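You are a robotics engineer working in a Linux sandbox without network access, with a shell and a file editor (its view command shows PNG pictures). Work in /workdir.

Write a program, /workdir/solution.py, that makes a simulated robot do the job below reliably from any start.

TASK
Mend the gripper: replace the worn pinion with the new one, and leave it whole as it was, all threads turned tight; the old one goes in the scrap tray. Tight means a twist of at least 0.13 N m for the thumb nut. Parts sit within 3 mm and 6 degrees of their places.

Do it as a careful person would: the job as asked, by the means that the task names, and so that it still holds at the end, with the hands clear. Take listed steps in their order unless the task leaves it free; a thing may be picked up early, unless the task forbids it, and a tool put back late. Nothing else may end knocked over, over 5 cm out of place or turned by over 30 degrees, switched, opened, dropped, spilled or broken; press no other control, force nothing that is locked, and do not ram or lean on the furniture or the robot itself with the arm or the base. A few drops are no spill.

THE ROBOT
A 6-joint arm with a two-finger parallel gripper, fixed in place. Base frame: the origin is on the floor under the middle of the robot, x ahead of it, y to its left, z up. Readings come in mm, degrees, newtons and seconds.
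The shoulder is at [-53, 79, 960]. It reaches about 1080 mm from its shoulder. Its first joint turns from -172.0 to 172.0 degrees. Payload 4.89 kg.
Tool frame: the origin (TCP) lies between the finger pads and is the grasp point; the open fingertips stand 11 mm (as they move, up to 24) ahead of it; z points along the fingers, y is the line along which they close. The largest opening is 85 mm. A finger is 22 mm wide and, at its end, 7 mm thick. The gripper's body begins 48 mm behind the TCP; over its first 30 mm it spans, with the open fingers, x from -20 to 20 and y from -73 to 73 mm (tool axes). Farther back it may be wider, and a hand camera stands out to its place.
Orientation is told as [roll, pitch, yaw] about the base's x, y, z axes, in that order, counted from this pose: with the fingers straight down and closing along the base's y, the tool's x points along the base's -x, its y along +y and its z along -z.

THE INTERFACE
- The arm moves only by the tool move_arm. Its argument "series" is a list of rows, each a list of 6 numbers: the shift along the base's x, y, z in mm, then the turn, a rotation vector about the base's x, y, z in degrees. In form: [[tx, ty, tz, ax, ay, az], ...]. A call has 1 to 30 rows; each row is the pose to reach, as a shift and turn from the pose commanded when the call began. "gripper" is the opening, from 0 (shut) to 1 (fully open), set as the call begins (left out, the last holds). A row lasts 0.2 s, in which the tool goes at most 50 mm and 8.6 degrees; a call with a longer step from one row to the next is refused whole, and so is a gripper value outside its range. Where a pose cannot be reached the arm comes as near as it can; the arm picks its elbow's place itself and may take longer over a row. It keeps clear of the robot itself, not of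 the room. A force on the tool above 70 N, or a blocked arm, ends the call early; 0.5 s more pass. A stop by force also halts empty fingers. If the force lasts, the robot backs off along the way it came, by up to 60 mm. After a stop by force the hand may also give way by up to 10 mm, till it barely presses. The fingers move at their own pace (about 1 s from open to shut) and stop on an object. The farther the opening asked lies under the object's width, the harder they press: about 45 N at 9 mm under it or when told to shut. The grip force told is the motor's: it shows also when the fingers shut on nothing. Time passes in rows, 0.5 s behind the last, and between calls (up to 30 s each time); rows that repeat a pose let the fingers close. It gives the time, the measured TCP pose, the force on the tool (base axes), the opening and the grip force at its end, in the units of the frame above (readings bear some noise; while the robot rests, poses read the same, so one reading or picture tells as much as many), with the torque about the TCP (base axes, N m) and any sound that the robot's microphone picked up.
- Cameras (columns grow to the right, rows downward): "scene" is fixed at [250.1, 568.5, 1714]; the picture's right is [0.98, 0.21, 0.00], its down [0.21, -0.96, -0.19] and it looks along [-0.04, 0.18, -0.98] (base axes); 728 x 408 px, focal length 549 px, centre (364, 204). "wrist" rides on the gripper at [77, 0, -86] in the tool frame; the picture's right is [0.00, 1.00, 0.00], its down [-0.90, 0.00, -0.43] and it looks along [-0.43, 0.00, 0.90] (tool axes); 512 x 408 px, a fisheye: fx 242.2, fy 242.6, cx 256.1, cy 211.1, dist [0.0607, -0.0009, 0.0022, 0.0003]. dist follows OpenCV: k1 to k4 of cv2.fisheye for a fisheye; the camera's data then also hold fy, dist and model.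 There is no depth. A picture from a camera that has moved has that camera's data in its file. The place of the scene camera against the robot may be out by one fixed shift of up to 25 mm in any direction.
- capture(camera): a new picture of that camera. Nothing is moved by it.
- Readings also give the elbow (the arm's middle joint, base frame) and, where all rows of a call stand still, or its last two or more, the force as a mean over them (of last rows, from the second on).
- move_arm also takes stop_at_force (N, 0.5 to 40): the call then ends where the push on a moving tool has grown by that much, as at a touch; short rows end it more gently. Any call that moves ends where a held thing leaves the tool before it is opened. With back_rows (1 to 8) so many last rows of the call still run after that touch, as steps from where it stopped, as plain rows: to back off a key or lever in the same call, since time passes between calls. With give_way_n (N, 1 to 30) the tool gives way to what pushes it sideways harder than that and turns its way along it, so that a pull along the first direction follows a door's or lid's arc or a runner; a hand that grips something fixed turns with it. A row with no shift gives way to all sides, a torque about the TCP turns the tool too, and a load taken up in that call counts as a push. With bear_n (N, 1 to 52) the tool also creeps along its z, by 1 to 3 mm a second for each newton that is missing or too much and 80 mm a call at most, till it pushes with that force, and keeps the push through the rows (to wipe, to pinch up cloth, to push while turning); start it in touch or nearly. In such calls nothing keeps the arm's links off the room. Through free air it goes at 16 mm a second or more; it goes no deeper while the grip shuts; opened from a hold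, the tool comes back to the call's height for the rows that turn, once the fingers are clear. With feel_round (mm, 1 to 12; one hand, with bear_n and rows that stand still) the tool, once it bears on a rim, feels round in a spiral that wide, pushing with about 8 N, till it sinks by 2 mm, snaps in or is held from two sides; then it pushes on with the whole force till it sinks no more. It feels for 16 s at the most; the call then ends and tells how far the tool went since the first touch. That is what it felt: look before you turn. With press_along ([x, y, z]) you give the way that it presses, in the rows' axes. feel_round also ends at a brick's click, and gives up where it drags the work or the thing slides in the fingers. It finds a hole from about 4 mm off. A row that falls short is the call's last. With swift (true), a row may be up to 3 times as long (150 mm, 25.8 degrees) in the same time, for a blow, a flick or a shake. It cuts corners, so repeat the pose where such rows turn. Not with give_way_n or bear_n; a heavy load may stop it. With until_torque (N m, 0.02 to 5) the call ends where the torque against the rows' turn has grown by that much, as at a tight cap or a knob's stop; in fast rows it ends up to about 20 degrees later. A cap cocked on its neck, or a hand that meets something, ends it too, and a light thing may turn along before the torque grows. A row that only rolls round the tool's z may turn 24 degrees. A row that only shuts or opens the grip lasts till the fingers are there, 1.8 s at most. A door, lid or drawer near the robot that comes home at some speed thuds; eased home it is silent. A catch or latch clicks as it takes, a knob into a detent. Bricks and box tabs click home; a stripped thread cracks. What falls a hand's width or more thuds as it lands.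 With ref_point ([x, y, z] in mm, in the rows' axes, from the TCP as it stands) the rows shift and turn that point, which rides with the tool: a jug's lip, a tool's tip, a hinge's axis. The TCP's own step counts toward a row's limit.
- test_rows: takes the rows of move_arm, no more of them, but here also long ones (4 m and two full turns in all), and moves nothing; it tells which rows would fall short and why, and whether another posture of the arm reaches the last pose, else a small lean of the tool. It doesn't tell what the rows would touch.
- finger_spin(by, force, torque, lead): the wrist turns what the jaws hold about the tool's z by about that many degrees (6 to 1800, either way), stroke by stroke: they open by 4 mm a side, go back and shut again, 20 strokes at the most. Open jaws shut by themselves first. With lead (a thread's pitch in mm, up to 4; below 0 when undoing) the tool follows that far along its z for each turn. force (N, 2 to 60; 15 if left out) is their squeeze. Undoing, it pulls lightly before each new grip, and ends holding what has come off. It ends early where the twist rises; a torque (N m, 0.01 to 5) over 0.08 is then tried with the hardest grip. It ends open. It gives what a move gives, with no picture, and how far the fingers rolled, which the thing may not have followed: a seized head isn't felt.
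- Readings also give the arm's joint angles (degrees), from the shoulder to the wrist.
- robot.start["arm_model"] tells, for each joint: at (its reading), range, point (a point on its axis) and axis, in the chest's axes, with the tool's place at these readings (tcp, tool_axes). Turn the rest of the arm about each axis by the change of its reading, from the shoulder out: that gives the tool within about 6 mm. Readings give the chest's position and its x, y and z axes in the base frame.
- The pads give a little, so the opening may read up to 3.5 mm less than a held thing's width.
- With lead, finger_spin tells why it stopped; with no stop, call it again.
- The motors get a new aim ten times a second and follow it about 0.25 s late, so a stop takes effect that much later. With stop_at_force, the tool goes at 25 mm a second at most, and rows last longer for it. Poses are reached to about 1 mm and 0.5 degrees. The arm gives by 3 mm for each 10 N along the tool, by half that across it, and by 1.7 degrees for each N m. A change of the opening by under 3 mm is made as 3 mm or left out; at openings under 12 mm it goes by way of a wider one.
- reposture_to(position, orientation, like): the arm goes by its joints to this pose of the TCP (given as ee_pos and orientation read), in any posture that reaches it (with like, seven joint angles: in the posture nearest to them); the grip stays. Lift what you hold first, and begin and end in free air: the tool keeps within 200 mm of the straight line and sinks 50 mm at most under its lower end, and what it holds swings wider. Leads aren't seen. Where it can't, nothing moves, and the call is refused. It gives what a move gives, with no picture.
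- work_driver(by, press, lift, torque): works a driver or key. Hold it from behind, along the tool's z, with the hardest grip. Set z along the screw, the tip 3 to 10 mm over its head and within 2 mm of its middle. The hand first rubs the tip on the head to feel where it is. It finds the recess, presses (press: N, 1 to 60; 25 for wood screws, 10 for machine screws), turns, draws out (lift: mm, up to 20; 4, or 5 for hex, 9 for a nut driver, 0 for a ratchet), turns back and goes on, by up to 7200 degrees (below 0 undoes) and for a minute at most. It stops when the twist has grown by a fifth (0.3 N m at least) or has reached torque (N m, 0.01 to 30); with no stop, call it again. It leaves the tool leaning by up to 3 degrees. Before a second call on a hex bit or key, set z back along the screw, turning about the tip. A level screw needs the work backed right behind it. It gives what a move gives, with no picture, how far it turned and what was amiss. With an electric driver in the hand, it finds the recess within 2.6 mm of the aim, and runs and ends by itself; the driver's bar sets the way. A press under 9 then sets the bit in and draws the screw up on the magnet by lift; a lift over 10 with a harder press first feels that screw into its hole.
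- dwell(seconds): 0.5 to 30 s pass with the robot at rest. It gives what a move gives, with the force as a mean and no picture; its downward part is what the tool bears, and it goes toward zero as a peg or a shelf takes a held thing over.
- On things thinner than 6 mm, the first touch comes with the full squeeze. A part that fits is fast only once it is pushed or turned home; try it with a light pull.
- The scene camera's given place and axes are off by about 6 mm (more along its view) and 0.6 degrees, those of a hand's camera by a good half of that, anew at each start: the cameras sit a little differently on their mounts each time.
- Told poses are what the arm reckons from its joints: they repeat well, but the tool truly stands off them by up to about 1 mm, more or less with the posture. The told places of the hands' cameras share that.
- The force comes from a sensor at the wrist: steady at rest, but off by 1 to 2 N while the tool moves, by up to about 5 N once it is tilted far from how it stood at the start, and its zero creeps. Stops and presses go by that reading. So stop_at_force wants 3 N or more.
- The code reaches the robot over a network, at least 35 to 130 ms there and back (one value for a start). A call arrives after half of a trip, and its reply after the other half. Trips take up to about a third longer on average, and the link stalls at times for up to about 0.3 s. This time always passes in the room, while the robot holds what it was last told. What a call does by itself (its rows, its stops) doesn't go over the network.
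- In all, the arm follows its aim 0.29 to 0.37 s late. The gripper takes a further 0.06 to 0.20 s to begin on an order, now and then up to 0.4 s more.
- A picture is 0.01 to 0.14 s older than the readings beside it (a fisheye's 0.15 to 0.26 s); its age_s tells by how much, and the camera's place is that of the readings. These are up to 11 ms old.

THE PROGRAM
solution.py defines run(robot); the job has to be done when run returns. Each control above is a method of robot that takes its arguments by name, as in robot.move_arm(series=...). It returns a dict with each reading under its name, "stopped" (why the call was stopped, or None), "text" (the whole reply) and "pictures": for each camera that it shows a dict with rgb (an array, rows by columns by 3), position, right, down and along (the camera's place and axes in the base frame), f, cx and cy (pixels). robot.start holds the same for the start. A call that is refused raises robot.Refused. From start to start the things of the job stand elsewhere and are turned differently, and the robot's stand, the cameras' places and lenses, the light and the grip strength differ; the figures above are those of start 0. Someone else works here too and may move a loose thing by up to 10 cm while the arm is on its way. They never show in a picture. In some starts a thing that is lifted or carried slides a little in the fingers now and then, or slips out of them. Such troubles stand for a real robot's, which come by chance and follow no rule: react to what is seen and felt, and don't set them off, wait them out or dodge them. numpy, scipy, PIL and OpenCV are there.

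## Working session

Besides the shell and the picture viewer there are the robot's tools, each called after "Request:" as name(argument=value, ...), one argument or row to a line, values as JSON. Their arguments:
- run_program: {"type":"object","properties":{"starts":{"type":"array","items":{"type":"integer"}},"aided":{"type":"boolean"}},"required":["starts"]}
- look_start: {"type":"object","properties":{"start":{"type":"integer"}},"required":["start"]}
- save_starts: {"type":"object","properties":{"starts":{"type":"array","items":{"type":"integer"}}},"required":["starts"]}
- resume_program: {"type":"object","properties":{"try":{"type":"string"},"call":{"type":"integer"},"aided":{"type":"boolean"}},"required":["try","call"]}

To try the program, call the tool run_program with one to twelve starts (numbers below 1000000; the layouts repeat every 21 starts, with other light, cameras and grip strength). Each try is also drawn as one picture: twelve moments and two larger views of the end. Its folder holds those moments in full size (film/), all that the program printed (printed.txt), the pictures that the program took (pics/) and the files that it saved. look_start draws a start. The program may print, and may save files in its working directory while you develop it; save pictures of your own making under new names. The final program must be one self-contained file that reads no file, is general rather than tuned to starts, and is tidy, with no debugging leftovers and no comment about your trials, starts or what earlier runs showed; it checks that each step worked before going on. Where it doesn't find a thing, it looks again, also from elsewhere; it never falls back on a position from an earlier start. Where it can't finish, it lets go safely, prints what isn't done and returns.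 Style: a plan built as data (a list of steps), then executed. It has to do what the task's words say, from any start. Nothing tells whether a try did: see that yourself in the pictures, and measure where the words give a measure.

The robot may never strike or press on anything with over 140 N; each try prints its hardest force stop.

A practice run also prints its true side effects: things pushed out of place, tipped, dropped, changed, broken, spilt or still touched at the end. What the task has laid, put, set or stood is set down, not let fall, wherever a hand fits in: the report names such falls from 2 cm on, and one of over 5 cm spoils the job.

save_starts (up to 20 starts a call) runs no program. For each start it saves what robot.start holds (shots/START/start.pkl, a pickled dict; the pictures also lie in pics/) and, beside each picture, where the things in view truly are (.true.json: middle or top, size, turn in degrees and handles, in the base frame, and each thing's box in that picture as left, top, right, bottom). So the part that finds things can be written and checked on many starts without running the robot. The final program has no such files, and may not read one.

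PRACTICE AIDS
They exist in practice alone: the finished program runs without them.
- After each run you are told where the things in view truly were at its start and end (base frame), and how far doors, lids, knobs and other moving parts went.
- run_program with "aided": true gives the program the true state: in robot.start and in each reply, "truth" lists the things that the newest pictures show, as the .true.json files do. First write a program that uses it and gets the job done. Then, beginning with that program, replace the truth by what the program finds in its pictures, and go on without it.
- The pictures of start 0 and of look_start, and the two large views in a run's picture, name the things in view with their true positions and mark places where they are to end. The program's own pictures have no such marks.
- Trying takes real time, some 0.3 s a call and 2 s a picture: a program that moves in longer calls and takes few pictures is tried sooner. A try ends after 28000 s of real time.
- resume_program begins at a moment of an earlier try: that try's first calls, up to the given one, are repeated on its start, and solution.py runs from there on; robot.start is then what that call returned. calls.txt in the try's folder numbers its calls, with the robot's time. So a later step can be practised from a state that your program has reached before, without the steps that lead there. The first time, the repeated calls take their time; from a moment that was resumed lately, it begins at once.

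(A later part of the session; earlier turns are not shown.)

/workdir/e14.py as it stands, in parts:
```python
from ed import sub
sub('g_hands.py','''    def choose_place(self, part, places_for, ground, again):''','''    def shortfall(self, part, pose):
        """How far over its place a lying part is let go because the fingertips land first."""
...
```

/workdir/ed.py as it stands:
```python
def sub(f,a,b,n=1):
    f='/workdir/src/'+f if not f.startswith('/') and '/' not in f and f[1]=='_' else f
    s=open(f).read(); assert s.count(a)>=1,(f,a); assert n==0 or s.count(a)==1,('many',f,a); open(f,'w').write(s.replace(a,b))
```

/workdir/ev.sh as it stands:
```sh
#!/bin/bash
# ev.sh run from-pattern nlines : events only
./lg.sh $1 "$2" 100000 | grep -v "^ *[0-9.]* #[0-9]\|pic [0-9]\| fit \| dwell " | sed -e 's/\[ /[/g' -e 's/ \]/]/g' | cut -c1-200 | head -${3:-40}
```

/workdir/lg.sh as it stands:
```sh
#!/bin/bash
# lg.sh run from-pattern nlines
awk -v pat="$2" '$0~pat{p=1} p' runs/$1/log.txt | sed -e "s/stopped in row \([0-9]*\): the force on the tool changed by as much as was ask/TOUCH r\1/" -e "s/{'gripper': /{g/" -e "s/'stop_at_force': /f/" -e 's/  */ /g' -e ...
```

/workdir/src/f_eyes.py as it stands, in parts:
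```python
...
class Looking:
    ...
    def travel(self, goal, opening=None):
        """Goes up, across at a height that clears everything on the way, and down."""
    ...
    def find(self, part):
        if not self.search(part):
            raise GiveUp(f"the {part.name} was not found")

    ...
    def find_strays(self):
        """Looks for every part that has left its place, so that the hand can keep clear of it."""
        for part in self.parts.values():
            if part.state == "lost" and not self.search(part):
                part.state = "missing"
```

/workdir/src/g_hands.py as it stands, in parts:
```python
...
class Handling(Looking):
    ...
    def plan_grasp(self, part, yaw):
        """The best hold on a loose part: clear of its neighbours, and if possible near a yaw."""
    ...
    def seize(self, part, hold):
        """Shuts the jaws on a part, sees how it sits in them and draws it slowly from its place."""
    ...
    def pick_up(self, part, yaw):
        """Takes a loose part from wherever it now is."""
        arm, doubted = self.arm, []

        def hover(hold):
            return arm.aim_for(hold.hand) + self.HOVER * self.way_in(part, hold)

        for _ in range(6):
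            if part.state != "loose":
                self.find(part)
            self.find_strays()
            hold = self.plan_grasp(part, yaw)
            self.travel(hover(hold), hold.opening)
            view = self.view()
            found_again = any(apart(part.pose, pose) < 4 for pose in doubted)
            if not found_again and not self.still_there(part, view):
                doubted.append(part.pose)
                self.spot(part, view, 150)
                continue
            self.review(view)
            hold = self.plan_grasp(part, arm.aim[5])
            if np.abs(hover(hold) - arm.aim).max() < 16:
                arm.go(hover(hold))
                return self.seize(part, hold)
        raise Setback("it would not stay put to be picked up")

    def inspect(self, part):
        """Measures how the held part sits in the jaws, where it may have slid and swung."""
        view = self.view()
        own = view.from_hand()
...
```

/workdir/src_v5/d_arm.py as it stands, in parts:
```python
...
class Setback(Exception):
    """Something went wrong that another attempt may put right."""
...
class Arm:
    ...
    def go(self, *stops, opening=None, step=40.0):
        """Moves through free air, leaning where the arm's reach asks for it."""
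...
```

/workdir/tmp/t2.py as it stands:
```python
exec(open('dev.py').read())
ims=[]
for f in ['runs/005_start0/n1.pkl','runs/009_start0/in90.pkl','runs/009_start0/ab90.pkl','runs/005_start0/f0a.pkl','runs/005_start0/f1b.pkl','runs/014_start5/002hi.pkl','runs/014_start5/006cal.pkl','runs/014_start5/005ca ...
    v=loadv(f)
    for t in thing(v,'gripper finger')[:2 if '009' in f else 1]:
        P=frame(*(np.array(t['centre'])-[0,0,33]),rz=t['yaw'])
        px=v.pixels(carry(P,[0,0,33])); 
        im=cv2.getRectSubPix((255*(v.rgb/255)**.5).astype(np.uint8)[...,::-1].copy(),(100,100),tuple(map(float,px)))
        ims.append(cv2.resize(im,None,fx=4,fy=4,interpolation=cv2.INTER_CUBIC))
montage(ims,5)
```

```bash
cd /workdir && cat > e15.py <<'EOF'
from ed import sub
sub('g_hands.py', '''        for _ in range(6):
            if part.state != "loose":
                self.find(part)
            self.find_strays()
            hold = self.plan_grasp(part, yaw)''', '''        for attempt in range(6):
            if part.state != "loose":
                self.find(part)
            self.find_strays()
            hold = self.plan_grasp(part, yaw)''')
sub('g_hands.py', '''                arm.go(hover(hold))
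                return self.seize(part, hold)
        raise Setback("it would not stay put to be picked up")''', '''                arm.go(hover(hold))
            elif attempt >= 2:
                self.travel(hover(hold), hold.opening)
            else:
                continue
            return self.seize(part, hold)
        raise Setback("it would not stay put to be picked up")''')
EOF
python3 e15.py && ./mki.sh 0.45 finger,nut,pinion,cover 1 e && cat src/c_view.py | head -200
```

```text
2074 solution.py


# ---------------------------------------------------------------- pictures

COLOURS = ("other", "wood", "dark", "dim", "grey", "brass", "brown", "orange", "red", "blue")
LOOKS_LIKE = {("dark", "dim"): 0.85, ("grey", "dim"): 0.7, ("brown", "dark"): 0.6,
              ("brown", "other"): 0.6, ("brown", "red"): 0.4}
# How well a pixel's label (column) speaks for a colour (row). The labels are the colours, the
# same again where a known thing accounts for them, and one for what is hidden.
PLAIN = np.array([[LOOKS_LIKE.get((a, b), a == b) for b in COLOURS] for a in COLOURS], np.float32)
EVIDENCE = np.c_[PLAIN, 0.3 * PLAIN, np.full(len(COLOURS), 0.25, np.float32)]


def name_colours(rgb):
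    """Each pixel's index in COLOURS, judged against the bench's wood to cancel the lighting."""
    logs = np.log(cv2.GaussianBlur(rgb, (0, 0), 0.7) + 6)
    tones = np.dstack([logs.mean(2), logs[..., 0] - logs[..., 1], logs[..., 1] - logs[..., 2]])
    lit = tones[tones[..., 0] > 3.8]
    counts, reds, yellows = np.histogram2d(lit[:, 1], lit[:, 2], (30, 40), ((0, 0.6), (0.15, 0.95)))
    counts = ndimage.gaussian_filter(counts, 1.5)
    peaks = np.argwhere((counts == ndimage.maximum_filter(counts, 5))
                        & (counts >= counts.max() / 8))
    i, j = peaks[peaks[:, 1].argmax()]
    wood = lit[(np.abs(lit[:, 1] - reds[i]) < 0.08) & (np.abs(lit[:, 2] - yellows[j]) < 0.1)]
    light, red, yellow = np.moveaxis(tones - (np.median(wood, 0) if len(wood) else 0), 2, 0)
    neutral = (red + yellow < -0.25) & (red > -0.33)
    rules = (("orange", (red > 0.4) & (yellow > 0.12)), ("red", red > 0.4),
             ("blue", (red < -0.33) & (yellow < -0.55) & (light > -1.9)),
             ("brass", (red > -0.05) & (yellow > 0.42)),
             ("brown", (red > 0.1) & (yellow > 0.08) & (light < -0.4)),
             ("grey", neutral & (light > -0.45)), ("dim", neutral & (light > -0.95)),
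             ("dark", (light < -1.15) | (red + yellow < -0.25) & (light <= -0.9)),
             ("wood", (np.abs(red) < 0.12) & (np.abs(yellow) < 0.2)))
    return np.select([test for _, test in rules], [COLOURS.index(name) for name, _ in rules])


def blobs(colour, width, labels):
    """How much each pixel looks like the middle of a blob of this colour and about this width."""
    field = (EVIDENCE[COLOURS.index(colour)][labels] > 0.65).astype(np.float32)
    blur = max(1.5, 0.3 * width)
    return cv2.GaussianBlur(field, (0, 0), blur) - cv2.GaussianBlur(field, (0, 0), 2.5 * blur)


class View:
    """A picture with its lens, the pose of its camera and, for the wrist's, that of the hand."""

    def __init__(self, picture, hand=None, opening=0.0):
        self.rgb = np.asarray(picture["rgb"], np.float32)
        self.colours = name_colours(self.rgb)
        self.size = np.array(self.rgb.shape[1::-1])
        self.focal = np.array([picture["f"], picture.get("fy", picture["f"])])
        self.centre = np.array([picture["cx"], picture["cy"]])
        self.bend = picture["dist"] if picture.get("model") == "fisheye" else None
        u, _, vt = np.linalg.svd(np.array([picture[k] for k in ("right", "down", "along")]).T)
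        self.camera = frame(*picture["position"])
        self.camera[:3, :3] = u @ vt
        self.hand = hand
        self.blockers = [] if hand is None else [(hand_shape(round(opening), False), hand)]

    def from_hand(self):
        """The same picture, with the hand's frame in place of the base's."""
        view = copy(self)
        view.camera, view.hand = inv(self.hand) @ self.camera, frame()
        view.blockers = [(self.blockers[0][0], frame())]
        return view

    def stretch(self, angle):
        return np.polyval([*self.bend[::-1], 1.0], angle ** 2)

    def pixels(self, points, camera=None):
        local = carry(inv(self.camera if camera is None else camera), points)
        flat, depth = local[..., :2], local[..., 2:]
        if self.bend is None:
            return self.centre + self.focal * flat / np.maximum(depth, 1.0)
        radius = np.linalg.norm(flat, axis=-1, keepdims=True) + 1e-9
        angle = np.minimum(np.arctan2(radius, depth), 1.6)
        return self.centre + self.focal * flat / radius * angle * self.stretch(angle)

    def rays(self, pixels):
        flat = (np.asarray(pixels, float) - self.centre) / self.focal
        radius = np.linalg.norm(flat, axis=-1, keepdims=True) + 1e-9
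        angle = np.arctan(radius)
        if self.bend is not None:
            for _ in range(8):
                angle = radius / self.stretch(angle)
        local = np.concatenate([flat / radius * np.sin(angle), np.cos(angle)], -1)
        return local @ self.camera[:3, :3].T

    def on_level(self, pixels, z):
        rays, eye = self.rays(pixels), self.camera[:3, 3]
        return eye + rays * (z - eye[2]) / np.minimum(rays[..., 2:], -1e-3)

    def inside(self, pixels, margin=0.0):
        within = np.all((pixels >= margin) & (pixels <= self.size - 1 - margin), axis=-1)
        if self.bend is not None:
            within &= np.linalg.norm(pixels - self.centre, axis=-1) < 1.1 * self.focal[0] - margin
        return within

    def paint(self, shape, pose, corner=(0, 0), size=None):
        """The shape's colours as this camera would see them, within a window."""
        width, height = self.size if size is None else size
        canvas = np.zeros((height, width), np.uint8)
        eye = carry(inv(pose), self.camera[:3, 3])
        middles = np.array([s.middle for s in shape.solids])
        behind = np.triu([s.hides(middles, eye, -0.01) for s in shape.solids], 1).any(0)
        for k in np.argsort(np.where(behind, -1, 1) * np.arange(len(middles))):
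            solid = shape.solids[k]
            points = np.vstack([solid.corners, solid.edges[::8, 0]])
            pixels = np.round((self.pixels(carry(pose, points)) - corner) * 8)
            cv2.fillConvexPoly(canvas, cv2.convexHull(pixels.astype(np.int32)),
                               COLOURS.index(solid.colour), shift=3)
        return canvas

    def clear(self, others=()):
        """The pixels that show neither the hand nor the given (shape, pose) pairs."""
        taken = ~self.inside(lattice(*map(np.arange, self.size)).swapaxes(0, 1), 1)
        for shape, pose in (*self.blockers, *others):
            taken |= self.paint(shape, pose) > 0
        return ~ndimage.binary_dilation(taken, iterations=2)

    def labels(self, others=()):
        """Each pixel's column in EVIDENCE, where these (shape, pose) pairs are known."""
        known = np.zeros(self.colours.shape, bool)
        for shape, pose in others:
            canvas = self.paint(shape, pose)
            for index in {COLOURS.index(solid.colour) for solid in shape.solids}:
                near = cv2.dilate((canvas == index).astype(np.uint8), np.ones((5, 5))) > 0
                known |= near & (PLAIN[index][self.colours] > 0.65)
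        return np.where(self.clear(), self.colours + len(COLOURS) * known, -1)

    def scores(self, shape, pose, labels, slack):
        """How well the shape's picture fits the labels, for each slide by up to slack pixels."""
        scores = np.zeros((2 * slack + 1,) * 2)
        pixels = self.pixels(carry(pose, shape.corners))
        rim = max(2, int(0.12 * np.ptp(pixels, axis=0).min()))
        corner = np.floor(pixels.min(0)).astype(int) - 2 * rim
        size = np.ceil(pixels.max(0)).astype(int) + 2 * rim - corner
        if size.max() > 600 or not self.inside(pixels.mean(0)):
            return scores
        canvas = self.paint(shape, pose, corner, size)
        ring = ndimage.binary_dilation(canvas > 0, iterations=rim) & (canvas == 0)
        columns, rows = (np.arange(c - slack, c + s + slack) for c, s in zip(corner, size))
        window = np.ix_(rows.clip(0, self.size[1] - 1), columns.clip(0, self.size[0] - 1))
        areas = np.bincount(canvas.ravel())[1:]
        shares = areas ** 0.7 / max((areas ** 0.7).sum(), 1)
        for index in np.flatnonzero(areas) + 1:
            share = shares[index - 1]
            stencil = share * ((canvas == index) / areas[index - 1] - ring / ring.sum())
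            scores += cv2.matchTemplate(EVIDENCE[index][labels[window]], stencil.astype(np.float32),
                                        cv2.TM_CCORR)
        return scores

    def likeness(self, shape, pose, labels, slack):
        """The best score within a slide of slack pixels, and the pose that it stands for."""
        scores = self.scores(shape, pose, labels, slack)
        shift = np.array(np.unravel_index(scores.argmax(), scores.shape))[::-1] - slack
        middle = carry(pose, shape.middle)
        moved = self.on_level(self.pixels(middle) + shift, middle[2])
        return scores.max(), frame(*(moved - middle)) @ pose

    def scale(self, point):
        """Pixels to a millimetre at this point."""
        return self.focal[0] / np.linalg.norm(self.camera[:3, 3] - point)

    def sample(self, image, points):
        """The image's values where these points show."""
        pixels = np.round(self.pixels(points)).astype(int).clip(0, self.size - 1)
        return image[pixels[..., 1], pixels[..., 0]]

    def search(self, shape, cues, stances, wanted, others=()):
        """Looks for the shape at blobs of the cues' (colour, width) where wanted(point) holds.

        stances are its possible poses at x = y = 0. Returns (score, pose) pairs, the best first.
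        """
        labels = self.labels(others)
        middles = [carry(stance, shape.middle) for stance in stances]
        height = middles[0][2]
        scale = self.focal[0] / (self.camera[2, 3] - height)
        slack = int(0.5 * np.ptp(shape.corners, axis=0).max() * scale) + 2
        found = []
        for colour, width in cues:
            field = blobs(colour, width * scale, labels)
            highest = ndimage.maximum_filter(field, int(max(6, 1.2 * width * scale)))
            peaks = np.argwhere((field == highest) & (field > 0.04))
            peaks = peaks[np.argsort(-field[tuple(peaks.T)]), ::-1]
            for peak in [p for p in peaks if wanted(self.on_level(p, height))][:5]:
                poses = [frame(*self.on_level(peak, middle[2]) - middle) @ stance
                         for stance, middle in zip(stances, middles)]
                tries = sorted((self.likeness(shape, pose, labels, slack) for pose in poses),
                               key=first, reverse=True)
                found.append(max((self.likeness(shape, pose, labels, 4) for _, pose in tries[:4]),
                                 key=first))
        return sorted((pair for pair in found if wanted(pair[1][:3, 3])), key=first, reverse=True)

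    def find_edges(self, shape, pose, camera, blockers, reach):
        """Pairs each visible edge sample with the nearest strong edge of the picture."""
        eye = camera[:3, 3]
        shown = shape.outline(carry(inv(pose), eye))
        points = carry(pose, shape.edges[shown, 0])
        pixels = self.pixels(points, camera)
```

Request:
run_program(
  starts=[127,128,135,147,148,149,150,151,152,153,154,155],
  aided=true,
)

```text
start 127: the program ran to its end; ended at 1370 s after 763 calls; force stops 0; side effects: none; picture: runs/034_start127/film.png
truly, at the start (base frame, mm): new pinion middle [25.0, 796.0, 751.0], turned 143.0 degrees; gear cover middle [210.0, 870.0, 835.0], turned 0.0 degrees; thumb nut middle [132.0, 870.0, 850.0], turned 0.0 degrees; gripper finger middle [171.0, 870.0, 876.0], turned 0.0 degrees; thumb nut middle [288.0, 870.0, 850.0], turned 0.0 degrees; gripper finger middle [249.0, 870.0, 876.0], turned -180.0 degrees; scrap tray top [460.0, 760.0, 744.0], turned 0.0 degrees
truly, at the end (base frame, mm): gear cover middle [210.0, 870.0, 835.0], turned 0.0 degrees; thumb nut middle [132.0, 870.0, 850.0], turned 51.0 degrees; gripper finger middle [172.0, 870.0, 876.0], turned 0.0 degrees; thumb nut middle [288.0, 870.0, 850.0], turned 41.0 degrees; gripper finger middle [249.0, 870.0, 876.0], turned -180.0 degrees; worn pinion middle [461.0, 760.0, 758.0], turned -169.0 degrees; scrap tray top [461.0, 760.0, 744.0], turned 0.0 degrees; leaflet middle [137.0, 1106.0, 873.0], turned -2.0 degrees; scrap tray middle [461.0, 760.0, 752.0], turned 0.0 degrees
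remove right finger: it slipped out of the jaws; trying again
unscrew right nut: it slipped out of the jaws; trying again
scrap worn pinion: it slipped out of the jaws; trying again
click_on right finger: it slipped out of the jaws; trying again
click_on right finger: it slipped out of the jaws; trying again
click_on right finger: it slipped out of the jaws; trying again
click_on right finger: it has slid in the jaws; trying again
The gripper is mended, and the worn pinion lies in the scrap tray.
clock 1370.0

start 128: the program ran to its end; ended at 1510 s after 821 calls; force stops 0; side effects: none; picture: runs/034_start128/film.png
truly, at the start (base frame, mm): new pinion middle [246.0, 850.0, 751.0], turned 117.0 degrees; gear cover middle [310.0, 770.0, 835.0], turned 0.0 degrees; thumb nut middle [232.0, 770.0, 850.0], turned 0.0 degrees; gripper finger middle [271.0, 770.0, 876.0], turned 0.0 degrees; thumb nut middle [388.0, 770.0, 850.0], turned 0.0 degrees; gripper finger middle [349.0, 770.0, 876.0], turned -180.0 degrees; scrap tray top [560.0, 660.0, 744.0], turned 0.0 degrees
truly, at the end (base frame, mm): gear cover middle [310.0, 770.0, 835.0], turned 0.0 degrees; thumb nut middle [232.0, 770.0, 850.0], turned 87.0 degrees; gripper finger middle [271.0, 770.0, 876.0], turned 0.0 degrees; thumb nut middle [388.0, 770.0, 850.0], turned 20.0 degrees; gripper finger middle [349.0, 770.0, 876.0], turned -180.0 degrees; worn pinion middle [560.0, 660.0, 755.0], turned 12.0 degrees; scrap tray top [560.0, 660.0, 744.0], turned 0.0 degrees; leaflet middle [271.0, 1062.0, 873.0], turned 15.0 degrees; scrap tray middle [560.0, 660.0, 752.0], turned 0.0 degrees
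remove right finger: it slipped out of the jaws; trying again
put_in cover: it slipped out of the jaws; trying again
screw_on left nut: it slipped out of the jaws; trying again
screw_on left nut: it slipped out of the jaws; trying again
screw_on right nut: it slipped out of the jaws; trying again
click_on right finger: it slipped out of the jaws; trying again
click_on right finger: it slipped out of the jaws; trying again
click_on right finger: the jaws shut to 0 mm, not to about 24 mm; trying again
The gripper is mended, and the worn pinion lies in the scrap tray.
clock 1509.6

start 135: the program ran to its end; ended at 1147 s after 622 calls; force stops 4, the hardest at 121 N; side effects: scrap tray tipped; service nut1 on the floor; scrap tray was pushed out of place; mend dish was pushed out of place; picture: runs/034_start135/film.png
truly, at the start (base frame, mm): new pinion middle [86.0, 651.0, 751.0], turned -63.0 degrees; gear cover middle [260.0, 720.0, 835.0], turned 0.0 degrees; toothed slide middle [269.0, 725.0, 835.0], turned -180.0 degrees; thumb nut middle [182.0, 720.0, 850.0], turned 0.0 degrees; gripper finger middle [221.0, 720.0, 876.0], turned 0.0 degrees; thumb nut middle [338.0, 720.0, 850.0], turned 0.0 degrees; gripper finger middle [299.0, 720.0, 876.0], turned -180.0 degrees; scrap tray top [510.0, 610.0, 744.0], turned 0.0 degrees
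truly, at the end (base frame, mm): gear cover middle [152.0, 582.0, 760.0], turned -17.0 degrees; toothed slide middle [251.0, 715.0, 835.0], turned 0.0 degrees; toothed slide middle [270.0, 725.0, 835.0], turned -179.0 degrees; thumb nut middle [40.0, 695.0, 747.0], turned 73.0 degrees; gripper finger middle [61.0, 784.0, 773.0], turned 0.0 degrees; gripper finger middle [61.0, 562.0, 773.0], turned -116.0 degrees; scrap tray top [543.0, 392.0, 22.0], turned -23.0 degrees; tennis ball middle [687.0, 517.0, 777.0], turned -46.0 degrees
remove left finger: it slipped out of the jaws; trying again
unscrew right nut: it slipped out of the jaws; trying again
put_in new pinion: it slipped out of the jaws; trying again
put_in new pinion: the arm was stopped on its way; trying again
put_in new pinion: the arm was stopped on its way; trying again
put_in new pinion: the arm was stopped on its way; trying again
Stopped: the arm was stopped on its way. Not done: put_in new pinion; put_in cover; screw_on left nut; screw_on right nut; click_on left finger; click_on right finger; scrap worn pinion; check
clock 1146.8

start 147: the program ran to its end; ended at 1238 s after 543 calls; force stops 0; side effects: none; picture: runs/034_start147/film.png
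truly, at the start (base frame, mm): new pinion middle [141.0, 609.0, 751.0], turned 129.0 degrees; gear cover middle [210.0, 770.0, 835.0], turned 0.0 degrees; toothed slide middle [201.0, 765.0, 835.0], turned 0.0 degrees; toothed slide middle [219.0, 775.0, 835.0], turned -180.0 degrees; thumb nut middle [132.0, 770.0, 850.0], turned 0.0 degrees; gripper finger middle [171.0, 770.0, 876.0], turned 0.0 degrees; thumb nut middle [288.0, 770.0, 850.0], turned 0.0 degrees; gripper finger middle [249.0, 770.0, 876.0], turned -180.0 degrees; scrap tray top [353.0, 766.0, 744.0], turned 94.0 degrees
truly, at the end (base frame, mm): new pinion middle [210.0, 770.0, 826.0], turned 128.0 degrees; gear cover middle [212.0, 591.0, 760.0], turned -32.0 degrees; toothed slide middle [201.0, 765.0, 835.0], turned 0.0 degrees; toothed slide middle [219.0, 775.0, 835.0], turned 180.0 degrees; thumb nut middle [71.0, 640.0, 747.0], turned 77.0 degrees; gripper finger middle [-10.0, 715.0, 773.0], turned 179.0 degrees; thumb nut middle [470.0, 746.0, 747.0], turned 156.0 degrees; gripper finger middle [29.0, 805.0, 773.0], turned 180.0 degrees; worn pinion middle [353.0, 766.0, 755.0], turned -25.0 degrees; scrap tray top [353.0, 766.0, 744.0], turned 94.0 degrees; scrap tray middle [353.0, 766.0, 752.0], turned 94.0 degrees; leaflet middle [96.0, 1033.0, 873.0], turned 16.0 degrees; tennis ball middle [619.0, 794.0, 777.0], turned 0.0 degrees
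remove left finger: it slipped out of the jaws; trying again
scrap worn pinion: it slipped out of the jaws; trying again
put_in cover: it slipped out of the jaws; trying again
put_in cover: the hand met something on its way in; trying again
put_in cover: the hand met something on its way in; trying again
Stopped: the cover was not found. Not done: put_in cover; screw_on left nut; screw_on right nut; click_on left finger; click_on right finger; scrap worn pinion; check
clock 1237.7

start 148: the program ran to its end; ended at 1223 s after 668 calls; force stops 0; side effects: none; picture: runs/034_start148/film.png
truly, at the start (base frame, mm): new pinion middle [25.0, 796.0, 751.0], turned 143.0 degrees; gear cover middle [210.0, 870.0, 835.0], turned 0.0 degrees; thumb nut middle [132.0, 870.0, 850.0], turned 0.0 degrees; gripper finger middle [171.0, 870.0, 876.0], turned 0.0 degrees; thumb nut middle [288.0, 870.0, 850.0], turned 0.0 degrees; gripper finger middle [249.0, 870.0, 876.0], turned -180.0 degrees; scrap tray top [460.0, 760.0, 744.0], turned 0.0 degrees
truly, at the end (base frame, mm): gear cover middle [210.0, 870.0, 835.0], turned 0.0 degrees; thumb nut middle [132.0, 870.0, 850.0], turned 51.0 degrees; gripper finger middle [172.0, 870.0, 876.0], turned 0.0 degrees; thumb nut middle [288.0, 870.0, 850.0], turned 110.0 degrees; gripper finger middle [248.0, 870.0, 876.0], turned 180.0 degrees; worn pinion middle [462.0, 759.0, 756.0], turned 76.0 degrees; scrap tray top [460.0, 760.0, 744.0], turned 0.0 degrees; leaflet middle [137.0, 1106.0, 873.0], turned -2.0 degrees; scrap tray middle [460.0, 760.0, 752.0], turned 0.0 degrees
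scrap worn pinion: it slipped out of the jaws; trying again
screw_on right nut: it slipped out of the jaws; trying again
click_on right finger: it slipped out of the jaws; trying again
The gripper is mended, and the worn pinion lies in the scrap tray.
clock 1222.5

start 149: the program ran to its end; ended at 886 s after 373 calls; force stops 0; side effects: service hood on the floor; picture: runs/034_start149/film.png
truly, at the start (base frame, mm): new pinion middle [246.0, 850.0, 751.0], turned 117.0 degrees; gear cover middle [310.0, 770.0, 835.0], turned 0.0 degrees; thumb nut middle [232.0, 770.0, 850.0], turned 0.0 degrees; gripper finger middle [271.0, 770.0, 876.0], turned 0.0 degrees; thumb nut middle [388.0, 770.0, 850.0], turned 0.0 degrees; gripper finger middle [349.0, 770.0, 876.0], turned -180.0 degrees; scrap tray top [560.0, 660.0, 744.0], turned 0.0 degrees
truly, at the end (base frame, mm): new pinion middle [246.0, 850.0, 751.0], turned 117.0 degrees; toothed slide middle [301.0, 765.0, 835.0], turned 0.0 degrees; toothed slide middle [319.0, 775.0, 835.0], turned -180.0 degrees; thumb nut middle [150.0, 610.0, 747.0], turned 70.0 degrees; gripper finger middle [150.0, 700.0, 773.0], turned 0.0 degrees; thumb nut middle [490.0, 790.0, 747.0], turned 69.0 degrees; gripper finger middle [129.0, 805.0, 773.0], turned -177.0 degrees; worn pinion middle [310.0, 770.0, 826.0], turned 0.0 degrees; scrap tray top [560.0, 660.0, 744.0], turned 0.0 degrees; leaflet middle [273.0, 1056.0, 873.0], turned 15.0 degrees; scrap tray middle [560.0, 660.0, 752.0], turned 0.0 degrees
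remove right finger: it slipped out of the jaws; trying again
unscrew right nut: it slipped out of the jaws; trying again
remove cover: it slipped out of the jaws; trying again
Stopped: the cover was not found. Not done: remove cover; scrap worn pinion; put_in new pinion; put_in cover; screw_on left nut; screw_on right nut; click_on left finger; click_on right finger; scrap worn pinion; check
clock 885.8

start 150: the program ran to its end; ended at 1043 s after 606 calls; force stops 0; side effects: none; picture: runs/034_start150/film.png
truly, at the start (base frame, mm): new pinion middle [70.0, 689.0, 751.0], turned -178.0 degrees; gear cover middle [210.0, 820.0, 835.0], turned 0.0 degrees; thumb nut middle [132.0, 820.0, 850.0], turned 0.0 degrees; gripper finger middle [171.0, 820.0, 876.0], turned 0.0 degrees; thumb nut middle [288.0, 820.0, 850.0], turned 0.0 degrees; gripper finger middle [249.0, 820.0, 876.0], turned -180.0 degrees; scrap tray top [372.0, 804.0, 744.0], turned -158.0 degrees
truly, at the end (base frame, mm): gear cover middle [210.0, 820.0, 835.0], turned 0.0 degrees; thumb nut middle [132.0, 820.0, 850.0], turned -112.0 degrees; gripper finger middle [172.0, 820.0, 876.0], turned 0.0 degrees; thumb nut middle [288.0, 820.0, 850.0], turned -112.0 degrees; gripper finger middle [249.0, 820.0, 876.0], turned -180.0 degrees; worn pinion middle [371.0, 803.0, 755.0], turned 30.0 degrees; scrap tray top [372.0, 804.0, 744.0], turned -158.0 degrees; leaflet middle [277.0, 1071.0, 873.0], turned -3.0 degrees; scrap tray middle [372.0, 804.0, 752.0], turned -158.0 degrees; tennis ball middle [562.0, 777.0, 777.0], turned 23.0 degrees; blue dish middle [562.0, 777.0, 751.0], turned 23.0 degrees
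unscrew right nut: it slipped out of the jaws; trying again
unscrew right nut: it has caught its thread; trying again
scrap worn pinion: it has slid in the jaws; trying again
click_on left finger: it slipped out of the jaws; trying again
The gripper is mended, and the worn pinion lies in the scrap tray.
clock 1042.7

start 151: the program ran to its end; ended at 165 s after 85 calls; force stops 0; side effects: none; picture: runs/034_start151/film.png
truly, at the start (base frame, mm): new pinion middle [459.0, 509.0, 751.0], turned -75.0 degrees; gear cover middle [728.0, 502.0, 835.0], turned -45.0 degrees; thumb nut middle [673.0, 557.0, 850.0], turned -45.0 degrees; gripper finger middle [701.0, 529.0, 876.0], turned -45.0 degrees; thumb nut middle [783.0, 447.0, 850.0], turned -45.0 degrees; gripper finger middle [756.0, 475.0, 876.0], turned 135.0 degrees; scrap tray top [827.0, 247.0, 744.0], turned -45.0 degrees
truly, at the end (base frame, mm): new pinion middle [459.0, 509.0, 751.0], turned -75.0 degrees; gear cover middle [728.0, 502.0, 835.0], turned -45.0 degrees; toothed slide middle [718.0, 505.0, 835.0], turned -45.0 degrees; toothed slide middle [738.0, 499.0, 835.0], turned 135.0 degrees; thumb nut middle [673.0, 557.0, 850.0], turned -45.0 degrees; gripper finger middle [567.0, 566.0, 773.0], turned -45.0 degrees; thumb nut middle [783.0, 447.0, 850.0], turned -45.0 degrees; gripper finger middle [780.0, 539.0, 751.0], turned 133.0 degrees; scrap tray top [827.0, 247.0, 744.0], turned -45.0 degrees; leaflet middle [852.0, 686.0, 873.0], turned -43.0 degrees; tennis ball middle [973.0, 292.0, 777.0], turned -13.0 degrees; scrap tray middle [827.0, 247.0, 752.0], turned -45.0 degrees; blue dish middle [973.0, 292.0, 751.0], turned -13.0 degrees
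remove right finger: it slipped out of the jaws; trying again
Stopped: there is no way to grip the right finger. Not done: remove right finger; unscrew left nut; unscrew right nut; remove cover; scrap worn pinion; put_in new pinion; put_in cover; screw_on left nut; screw_on right nut; click_on left finger; click_on right finger; scrap worn pinion; check
clock 165.2

start 152: the program ran to its end; ended at 1436 s after 573 calls; force stops 0; side effects: none; picture: runs/034_start152/film.png
truly, at the start (base frame, mm): new pinion middle [94.0, 640.0, 751.0], turned 177.0 degrees; gear cover middle [210.0, 820.0, 835.0], turned 0.0 degrees; toothed slide middle [219.0, 825.0, 835.0], turned -180.0 degrees; thumb nut middle [132.0, 820.0, 850.0], turned 0.0 degrees; gripper finger middle [171.0, 820.0, 876.0], turned 0.0 degrees; thumb nut middle [288.0, 820.0, 850.0], turned 0.0 degrees; gripper finger middle [249.0, 820.0, 876.0], turned -180.0 degrees; scrap tray top [351.0, 812.0, 744.0], turned -146.0 degrees
truly, at the end (base frame, mm): 
remove left finger: it slipped out of the jaws; trying again
remove cover: it slipped out of the jaws; trying again
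put_in cover: it slipped out of the jaws; trying again
put_in cover: the hand met something on its way in; trying again
put_in cover: the hand met something on its way in; trying again
Stopped: the cover was not found. Not done: put_in cover; screw_on left nut; screw_on right nut; click_on left finger; click_on right finger; scrap worn pinion; check
clock 1436.0

start 153: the program ran to its end; ended at 1079 s after 444 calls; force stops 0; side effects: service hood on the floor; picture: runs/034_start153/film.png
truly, at the start (base frame, mm): new pinion middle [373.0, 631.0, 751.0], turned 158.0 degrees; gear cover middle [260.0, 720.0, 835.0], turned 0.0 degrees; toothed slide middle [269.0, 725.0, 835.0], turned -180.0 degrees; thumb nut middle [182.0, 720.0, 850.0], turned 0.0 degrees; gripper finger middle [221.0, 720.0, 876.0], turned 0.0 degrees; thumb nut middle [338.0, 720.0, 850.0], turned 0.0 degrees; gripper finger middle [299.0, 720.0, 876.0], turned -180.0 degrees; scrap tray top [510.0, 610.0, 744.0], turned 0.0 degrees
truly, at the end (base frame, mm): new pinion middle [373.0, 631.0, 751.0], turned 158.0 degrees; toothed slide middle [251.0, 715.0, 835.0], turned 0.0 degrees; toothed slide middle [269.0, 725.0, 835.0], turned 180.0 degrees; thumb nut middle [60.0, 560.0, 747.0], turned 72.0 degrees; gripper finger middle [60.0, 651.0, 773.0], turned 0.0 degrees; thumb nut middle [440.0, 725.0, 747.0], turned 61.0 degrees; gripper finger middle [500.0, 800.0, 773.0], turned -8.0 degrees; worn pinion middle [260.0, 720.0, 826.0], turned 0.0 degrees; scrap tray top [510.0, 610.0, 744.0], turned 0.0 degrees; leaflet middle [167.0, 931.0, 873.0], turned 6.0 degrees; scrap tray middle [510.0, 610.0, 752.0], turned 0.0 degrees; tennis ball middle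 [639.0, 736.0, 777.0], turned -14.0 degrees; blue dish middle [639.0, 736.0, 751.0], turned -14.0 degrees
remove right finger: it slipped out of the jaws; trying again
remove cover: it slipped out of the jaws; trying again
Stopped: the cover was not found. Not done: remove cover; scrap worn pinion; put_in new pinion; put_in cover; screw_on left nut; screw_on right nut; click_on left finger; click_on right finger; scrap worn pinion; check
clock 1079.2

start 154: the program ran to its end; ended at 2176 s after 1129 calls; force stops 0; side effects: none; picture: runs/034_start154/film.png
truly, at the start (base frame, mm): new pinion middle [303.0, 797.0, 751.0], turned -110.0 degrees; gear cover middle [160.0, 770.0, 835.0], turned 0.0 degrees; toothed slide middle [151.0, 765.0, 835.0], turned 0.0 degrees; toothed slide middle [169.0, 775.0, 835.0], turned -180.0 degrees; thumb nut middle [82.0, 770.0, 850.0], turned 0.0 degrees; gripper finger middle [121.0, 770.0, 876.0], turned 0.0 degrees; thumb nut middle [238.0, 770.0, 850.0], turned 0.0 degrees; gripper finger middle [199.0, 770.0, 876.0], turned -180.0 degrees; scrap tray top [297.0, 697.0, 744.0], turned 6.0 degrees; scrap tray middle [297.0, 697.0, 752.0], turned 6.0 degrees
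truly, at the end (base frame, mm): gear cover middle [160.0, 770.0, 835.0], turned 0.0 degrees; thumb nut middle [82.0, 770.0, 850.0], turned 69.0 degrees; gripper finger middle [122.0, 770.0, 876.0], turned 0.0 degrees; thumb nut middle [238.0, 770.0, 850.0], turned 74.0 degrees; gripper finger middle [198.0, 770.0, 876.0], turned 180.0 degrees; worn pinion middle [294.0, 692.0, 760.0], turned 107.0 degrees; scrap tray top [297.0, 697.0, 744.0], turned 6.0 degrees; scrap tray middle [297.0, 697.0, 752.0], turned 6.0 degrees; leaflet middle [29.0, 1023.0, 873.0], turned -7.0 degrees; tennis ball middle [515.0, 801.0, 777.0], turned 11.0 degrees; blue dish middle [515.0, 801.0, 751.0], turned 11.0 degrees
remove left finger: it slipped out of the jaws; trying again
remove right finger: it slipped out of the jaws; trying again
remove right finger: the hand met something on its way in; trying again
remove right finger: the hand met something on its way in; trying again
remove right finger: the hand met something on its way in; trying again
remove right finger: the hand met something on its way in; trying again
remove right finger: the hand met something on its way in; trying again
remove right finger: the hand met something on its way in; trying again
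scrap worn pinion: it slipped out of the jaws; trying again
scrap worn pinion: the jaws shut to 24 mm, not to about 28 mm; trying again
scrap worn pinion: the jaws shut to 23 mm, not to about 28 mm; trying again
scrap worn pinion: the jaws shut to 23 mm, not to about 28 mm; trying again
scrap worn pinion: the jaws shut to 23 mm, not to about 28 mm; trying again
scrap worn pinion: the hand met something on its way in; trying again
screw_on left nut: it slipped out of the jaws; trying again
click_on left finger: it slipped out of the jaws; trying again
The gripper is mended, and the worn pinion lies in the scrap tray.
clock 2175.4

start 155: the program ran to its end; ended at 1053 s after 602 calls; force stops 0; side effects: none; picture: runs/034_start155/film.png
truly, at the start (base frame, mm): new pinion middle [253.0, 934.0, 751.0], turned 68.0 degrees; gear cover middle [210.0, 820.0, 835.0], turned 0.0 degrees; thumb nut middle [132.0, 820.0, 850.0], turned 0.0 degrees; gripper finger middle [171.0, 820.0, 876.0], turned 0.0 degrees; thumb nut middle [288.0, 820.0, 850.0], turned 0.0 degrees; gripper finger middle [249.0, 820.0, 876.0], turned -180.0 degrees; scrap tray top [460.0, 710.0, 744.0], turned 0.0 degrees
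truly, at the end (base frame, mm): gear cover middle [210.0, 820.0, 835.0], turned 0.0 degrees; thumb nut middle [132.0, 820.0, 850.0], turned 49.0 degrees; gripper finger middle [172.0, 820.0, 876.0], turned 0.0 degrees; thumb nut middle [288.0, 820.0, 850.0], turned 100.0 degrees; gripper finger middle [248.0, 820.0, 876.0], turned 180.0 degrees; worn pinion middle [461.0, 712.0, 755.0], turned 0.0 degrees; scrap tray top [460.0, 710.0, 744.0], turned 0.0 degrees; leaflet middle [195.0, 1102.0, 873.0], turned 9.0 degrees; scrap tray middle [460.0, 710.0, 752.0], turned 0.0 degrees; tennis ball middle [520.0, 922.0, 777.0], turned 14.0 degrees; blue dish middle [520.0, 922.0, 751.0], turned 14.0 degrees
put_in new pinion: it slipped out of the jaws; trying again
click_on right finger: it slipped out of the jaws; trying again
The gripper is mended, and the worn pinion lies in the scrap tray.
clock 1052.9
```

```bash
cd /workdir; ./ev.sh 034_start135 "STEP..'put_in', 'new" 90
```

```text
 587.8 == STEP ('put_in' 'new pinion')
 595.0 > still_there True new pinion loose [85.87 650.46 739.92 0. 0. -10.76] err [-0.13 -0.54 0.42] dyaw 0.8 true [86. 651. 751.] y-63.0 t0 est t0
 597.7 hold lean 0 cost 0 w 16 at [-174. -69. -63.]
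 605.7 > seize new pinion held [0.56 -0.01 -35.77 0. 0.19 25.71] err [0.16 -0.02 -0.47] dyaw -4.0 true [86. 650. 782.] y-58.0 t0 est t0
 610.0 ## INJECTED DROP new pinion [259.0 719.9 917.7] [-1. 0. 103.]
 613.4 !! insert new pinion Slipped('it slipped out of the jaws')
 613.4 PRINT put_in new pinion: it slipped out of the jaws; trying again
 630.0 > in_seat False new pinion lost [259.72 720.78 942.03 0.3 0.1 26.12] err [-15.26 9.72 116.53] dyaw 2.4 true [275. 711. 837.] y178.0 t129 est t0
 651.0 merit 0.72 tilt 125
 676.8 merit 0.74 tilt 125
 676.8 > examine False new pinion lost [259.72 720.78 942.03 0.3 0.1 26.12] err [-15.26 9.72 116.53] dyaw 2.4 true [275. 711. 837.] y178.0 t129 est t0
 694.5 merit 0.62 tilt 90
 694.5 > examine False new pinion lost [259.72 720.78 942.03 0.3 0.1 26.12] err [-15.26 9.72 116.53] dyaw 2.4 true [275. 711. 837.] y178.0 t129 est t0
 732.2 merit 0.73 tilt 125
 755.6 merit 0.82 tilt 180
 755.6 > examine False new pinion lost [259.72 720.78 942.03 0.3 0.1 26.12] err [-15.26 9.72 116.53] dyaw 2.4 true [275. 711. 837.] y178.0 t129 est t0
 779.6 !! examine new pinion Setback('the arm was stopped on its way')
 779.6 !! find new pinion Setback('the arm was stopped on its way')
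 779.6 PRINT put_in new pinion: the arm was stopped on its way; trying again
 794.1 > spot False right nut lost [398.71 575.87 739.92 0. 0. -13.56] err [87.71 84.87 0.42] dyaw 0.4 true [311. 491. 747.] y-10.0 t0 est t0
 794.1 > spot False cover lost [260.83 574.48 739.98 -0.3 -0.18 0.] err [104.76 -5.41 0.33] dyaw 17.0 true [156. 580. 760.] y-17.0 t0 est t0
 794.1 > in_seat False new pinion lost [259.72 720.78 942.03 0.3 0.1 26.12] err [-15.26 9.72 116.53] dyaw 2.4 true [275. 711. 837.] y178.0 t129 est t0
 816.0 merit 0.62 tilt 90
 816.0 > examine False new pinion lost [259.72 720.78 942.03 0.3 0.1 26.12] err [-15.26 8.72 117.53] dyaw 5.4 true [275. 712. 836.] y175.0 t128 est t0
 833.2 merit 0.45 tilt 90
 833.2 > examine False new pinion lost [259.72 720.78 942.03 0.3 0.1 26.12] err [-15.26 8.72 117.53] dyaw 5.4 true [275. 712. 836.] y175.0 t128 est t0
 855.8 merit 0.48 tilt 180
 855.8 > examine False new pinion lost [259.72 720.78 942.03 0.3 0.1 26.12] err [-15.26 8.72 117.53] dyaw 5.4 true [275. 712. 836.] y175.0 t128 est t0
 882.0 merit 0.62 tilt 125
 882.0 > examine False new pinion lost [259.72 720.78 942.03 0.3 0.1 26.12] err [-15.26 8.72 117.53] dyaw 5.4 true [275. 712. 836.] y175.0 t128 est t0
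 907.3 merit 0.49 tilt 180
 907.3 > examine False new pinion lost [259.72 720.78 942.03 0.3 0.1 26.12] err [-15.26 8.72 117.53] dyaw 5.4 true [275. 712. 836.] y175.0 t128 est t0
 925.5 merit 0.59 tilt 167
 925.5 > examine False new pinion lost [259.72 720.78 942.03 0.3 0.1 26.12] err [-16.26 3.72 121.53] dyaw -5.0 true [276. 717. 832.] y134.0 t111 est t0
 941.1 !! examine new pinion Setback('the arm was stopped on its way')
 941.1 !! find new pinion Setback('the arm was stopped on its way')
 941.1 PRINT put_in new pinion: the arm was stopped on its way; trying again
 955.5 > in_seat False new pinion lost [259.72 720.78 942.03 0.3 0.1 26.12] err [-16.26 3.72 121.53] dyaw -5.0 true [276. 717. 832.] y134.0 t111 est t0
 975.5 merit 0.66 tilt 180
 975.5 > examine False new pinion lost [259.72 720.78 942.03 0.3 0.1 26.12] err [-16.26 3.72 121.53] dyaw -5.0 true [276. 717. 832.] y134.0 t111 est t0
 994.8 merit 0.51 tilt 107
 994.8 > examine False new pinion lost [259.72 720.78 942.03 0.3 0.1 26.12] err [-16.26 3.72 121.53] dyaw -5.0 true [276. 717. 832.] y134.0 t111 est t0
1019.0 merit 0.59 tilt 90
1019.0 > examine False new pinion lost [259.72 720.78 942.03 0.3 0.1 26.12] err [-16.26 3.72 121.53] dyaw -5.0 true [276. 717. 832.] y134.0 t111 est t0
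1048.4 merit 0.56 tilt 180
1048.4 > examine False new pinion lost [259.72 720.78 942.03 0.3 0.1 26.12] err [-16.26 3.72 121.53] dyaw -5.0 true [276. 717. 832.] y134.0 t111 est t0
1073.5 merit 0.44 tilt 90
1073.5 > examine False new pinion lost [259.72 720.78 942.03 0.3 0.1 26.12] err [-16.26 3.72 121.53] dyaw -5.0 true [276. 717. 832.] y134.0 t111 est t0
1096.9 merit 0.56 tilt 107
1096.9 > examine False new pinion lost [259.72 720.78 942.03 0.3 0.1 26.12] err [-16.26 3.72 121.53] dyaw -5.0 true [276. 717. 832.] y134.0 t111 est t0
1121.7 merit 0.47 tilt 180
1121.7 > examine False new pinion lost [259.72 720.78 942.03 0.3 0.1 26.12] err [-16.26 3.72 121.53] dyaw -5.0 true [276. 717. 832.] y134.0 t111 est t0
1139.3 !! examine new pinion Setback('the arm was stopped on its way')
1139.3 !! find new pinion Setback('the arm was stopped on its way')
1139.3 PRINT put_in new pinion: the arm was stopped on its way; trying again
1142.2 !! perform None GiveUp('the arm was stopped on its way')
1146.8 PRINT Stopped: the arm was stopped on its way. Not done: put_in new pinion; put_in cover; screw_on left nut; screw_on right nut; click_on left finger; click_on right finger; scrap wor
1146.8 PRINT clock 1146.8
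```

View /workdir/runs/034_start135/film.png

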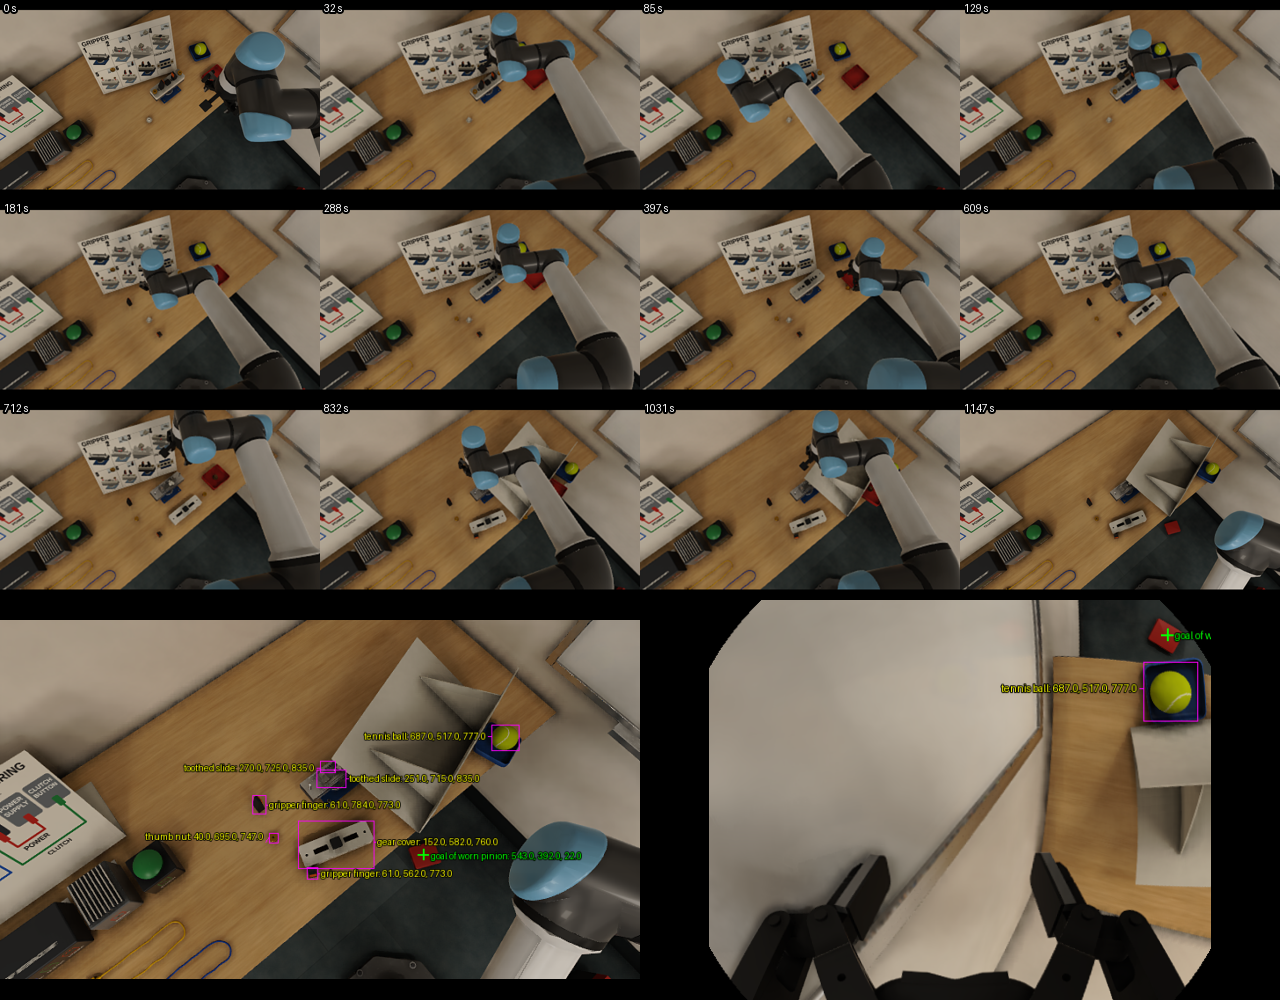

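```bash
cd /workdir && grep -n "" runs/034_start135/log.txt | awk -F: '{split($2,a," "); if (a[1]+0>=755 && a[1]+0<=781) print}' | cut -c1-260 | head -50; cat t12.py; cat t2.py | head -40
```

```text
454: 755.6     pic 078
455: 755.6     merit 0.82 tilt 180
456: 755.6   > examine False new pinion lost [259.72 720.78 942.03   0.3    0.1   26.12] err [-15.26   9.72 116.53] dyaw 2.4 true [275. 711. 837.] y178.0 t129 est t0
457: 760.1       #423 n1 {} [-360.9, 815.7, 990.7] [-9.3, 1.8, -150.1] F [0.1, 0.1, -0.1] Mz -0.02 w 76.0 
458: 765.5       #424 n21 {'gripper': 85} [261.9, 568.2, 991.8] [-0.1, 0.0, 90.0] F [-0.8, 0.5, 0.3] Mz -0.01 w 84.8 
459: 766.6     pic 079
460: 768.6       #427 n2 {} [261.7, 568.4, 1037.0] [-0.2, 0.0, 90.1] F [-0.4, 0.5, -0.2] Mz -0.02 w 84.8 
461: 770.9       #428 n8 {'gripper': 85} [481.4, 648.3, 1036.4] [-0.1, 0.0, 90.1] F [-0.3, 0.3, -0.2] Mz -0.01 w 84.8 
462: 772.1     pic 080
463: 779.6       #431 n26 {'gripper': 76} [460.3, 930.2, 941.7] [-25.1, 11.5, 175.5] F [1.4, 1.5, 6.1] Mz 0.02 w 76.0 stops so far: 1, the hardest at 102 N | stopped in row 26: the force on the tool passed its limit at 102 N (th
464: 779.6   !! examine new pinion Setback('the arm was stopped on its way')
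465: 779.6   !! find new pinion Setback('the arm was stopped on its way')
466: 779.6   PRINT put_in new pinion: the arm was stopped on its way; trying again
exec(open('t11.py').read().rsplit('if __name__',1)[0])
ims=[]
for a in sys.argv[2:]:
    r,n,name=a.split(':'); n=int(n); ims+=one((r.replace('_','_start'),[n,n+1,n+2],name.replace('-',' '),'?'),int(sys.argv[1]))
montage(ims,6)
exec(open('dev.py').read())
def restore(run,n):
    f=f'runs/{run}/{n:03d}.pkl'; d=pickle.load(open(f,'rb')); v=loadv(f); v.camera=v.hand@d['mount']
    j=Job.__new__(Job); j.bench=Bench(); j.parts=j.bench.parts; j.bench.stand=d['stand']; j.mount=d['mount']; j.held=None
    for k,(st,pose,grip,seat) in d['parts'].items():
        p=j.parts[k]; p.state,p.pose,p.grip,p.seat=st,pose,grip,seat
        if st=='held': j.held=p
    return j,v
if __name__=='__main__':
  for s in range(4):
    for n in (37,38,39,40,41,42):
        j,v=restore(f'017_start{s}',n); p=j.parts['worn pinion']
        sc=v.likeness(p.shape,p.pose,v.labels(j.bench.things(p)),6)[0]
        r=v.search(p.shape,p.kind.cues,[frame(z=740)],lambda q:True,j.bench.things(p))
        print(s,n,round(sc,2),[(round(a,2),int(apart(b,p.pose))) for a,b in r])
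```

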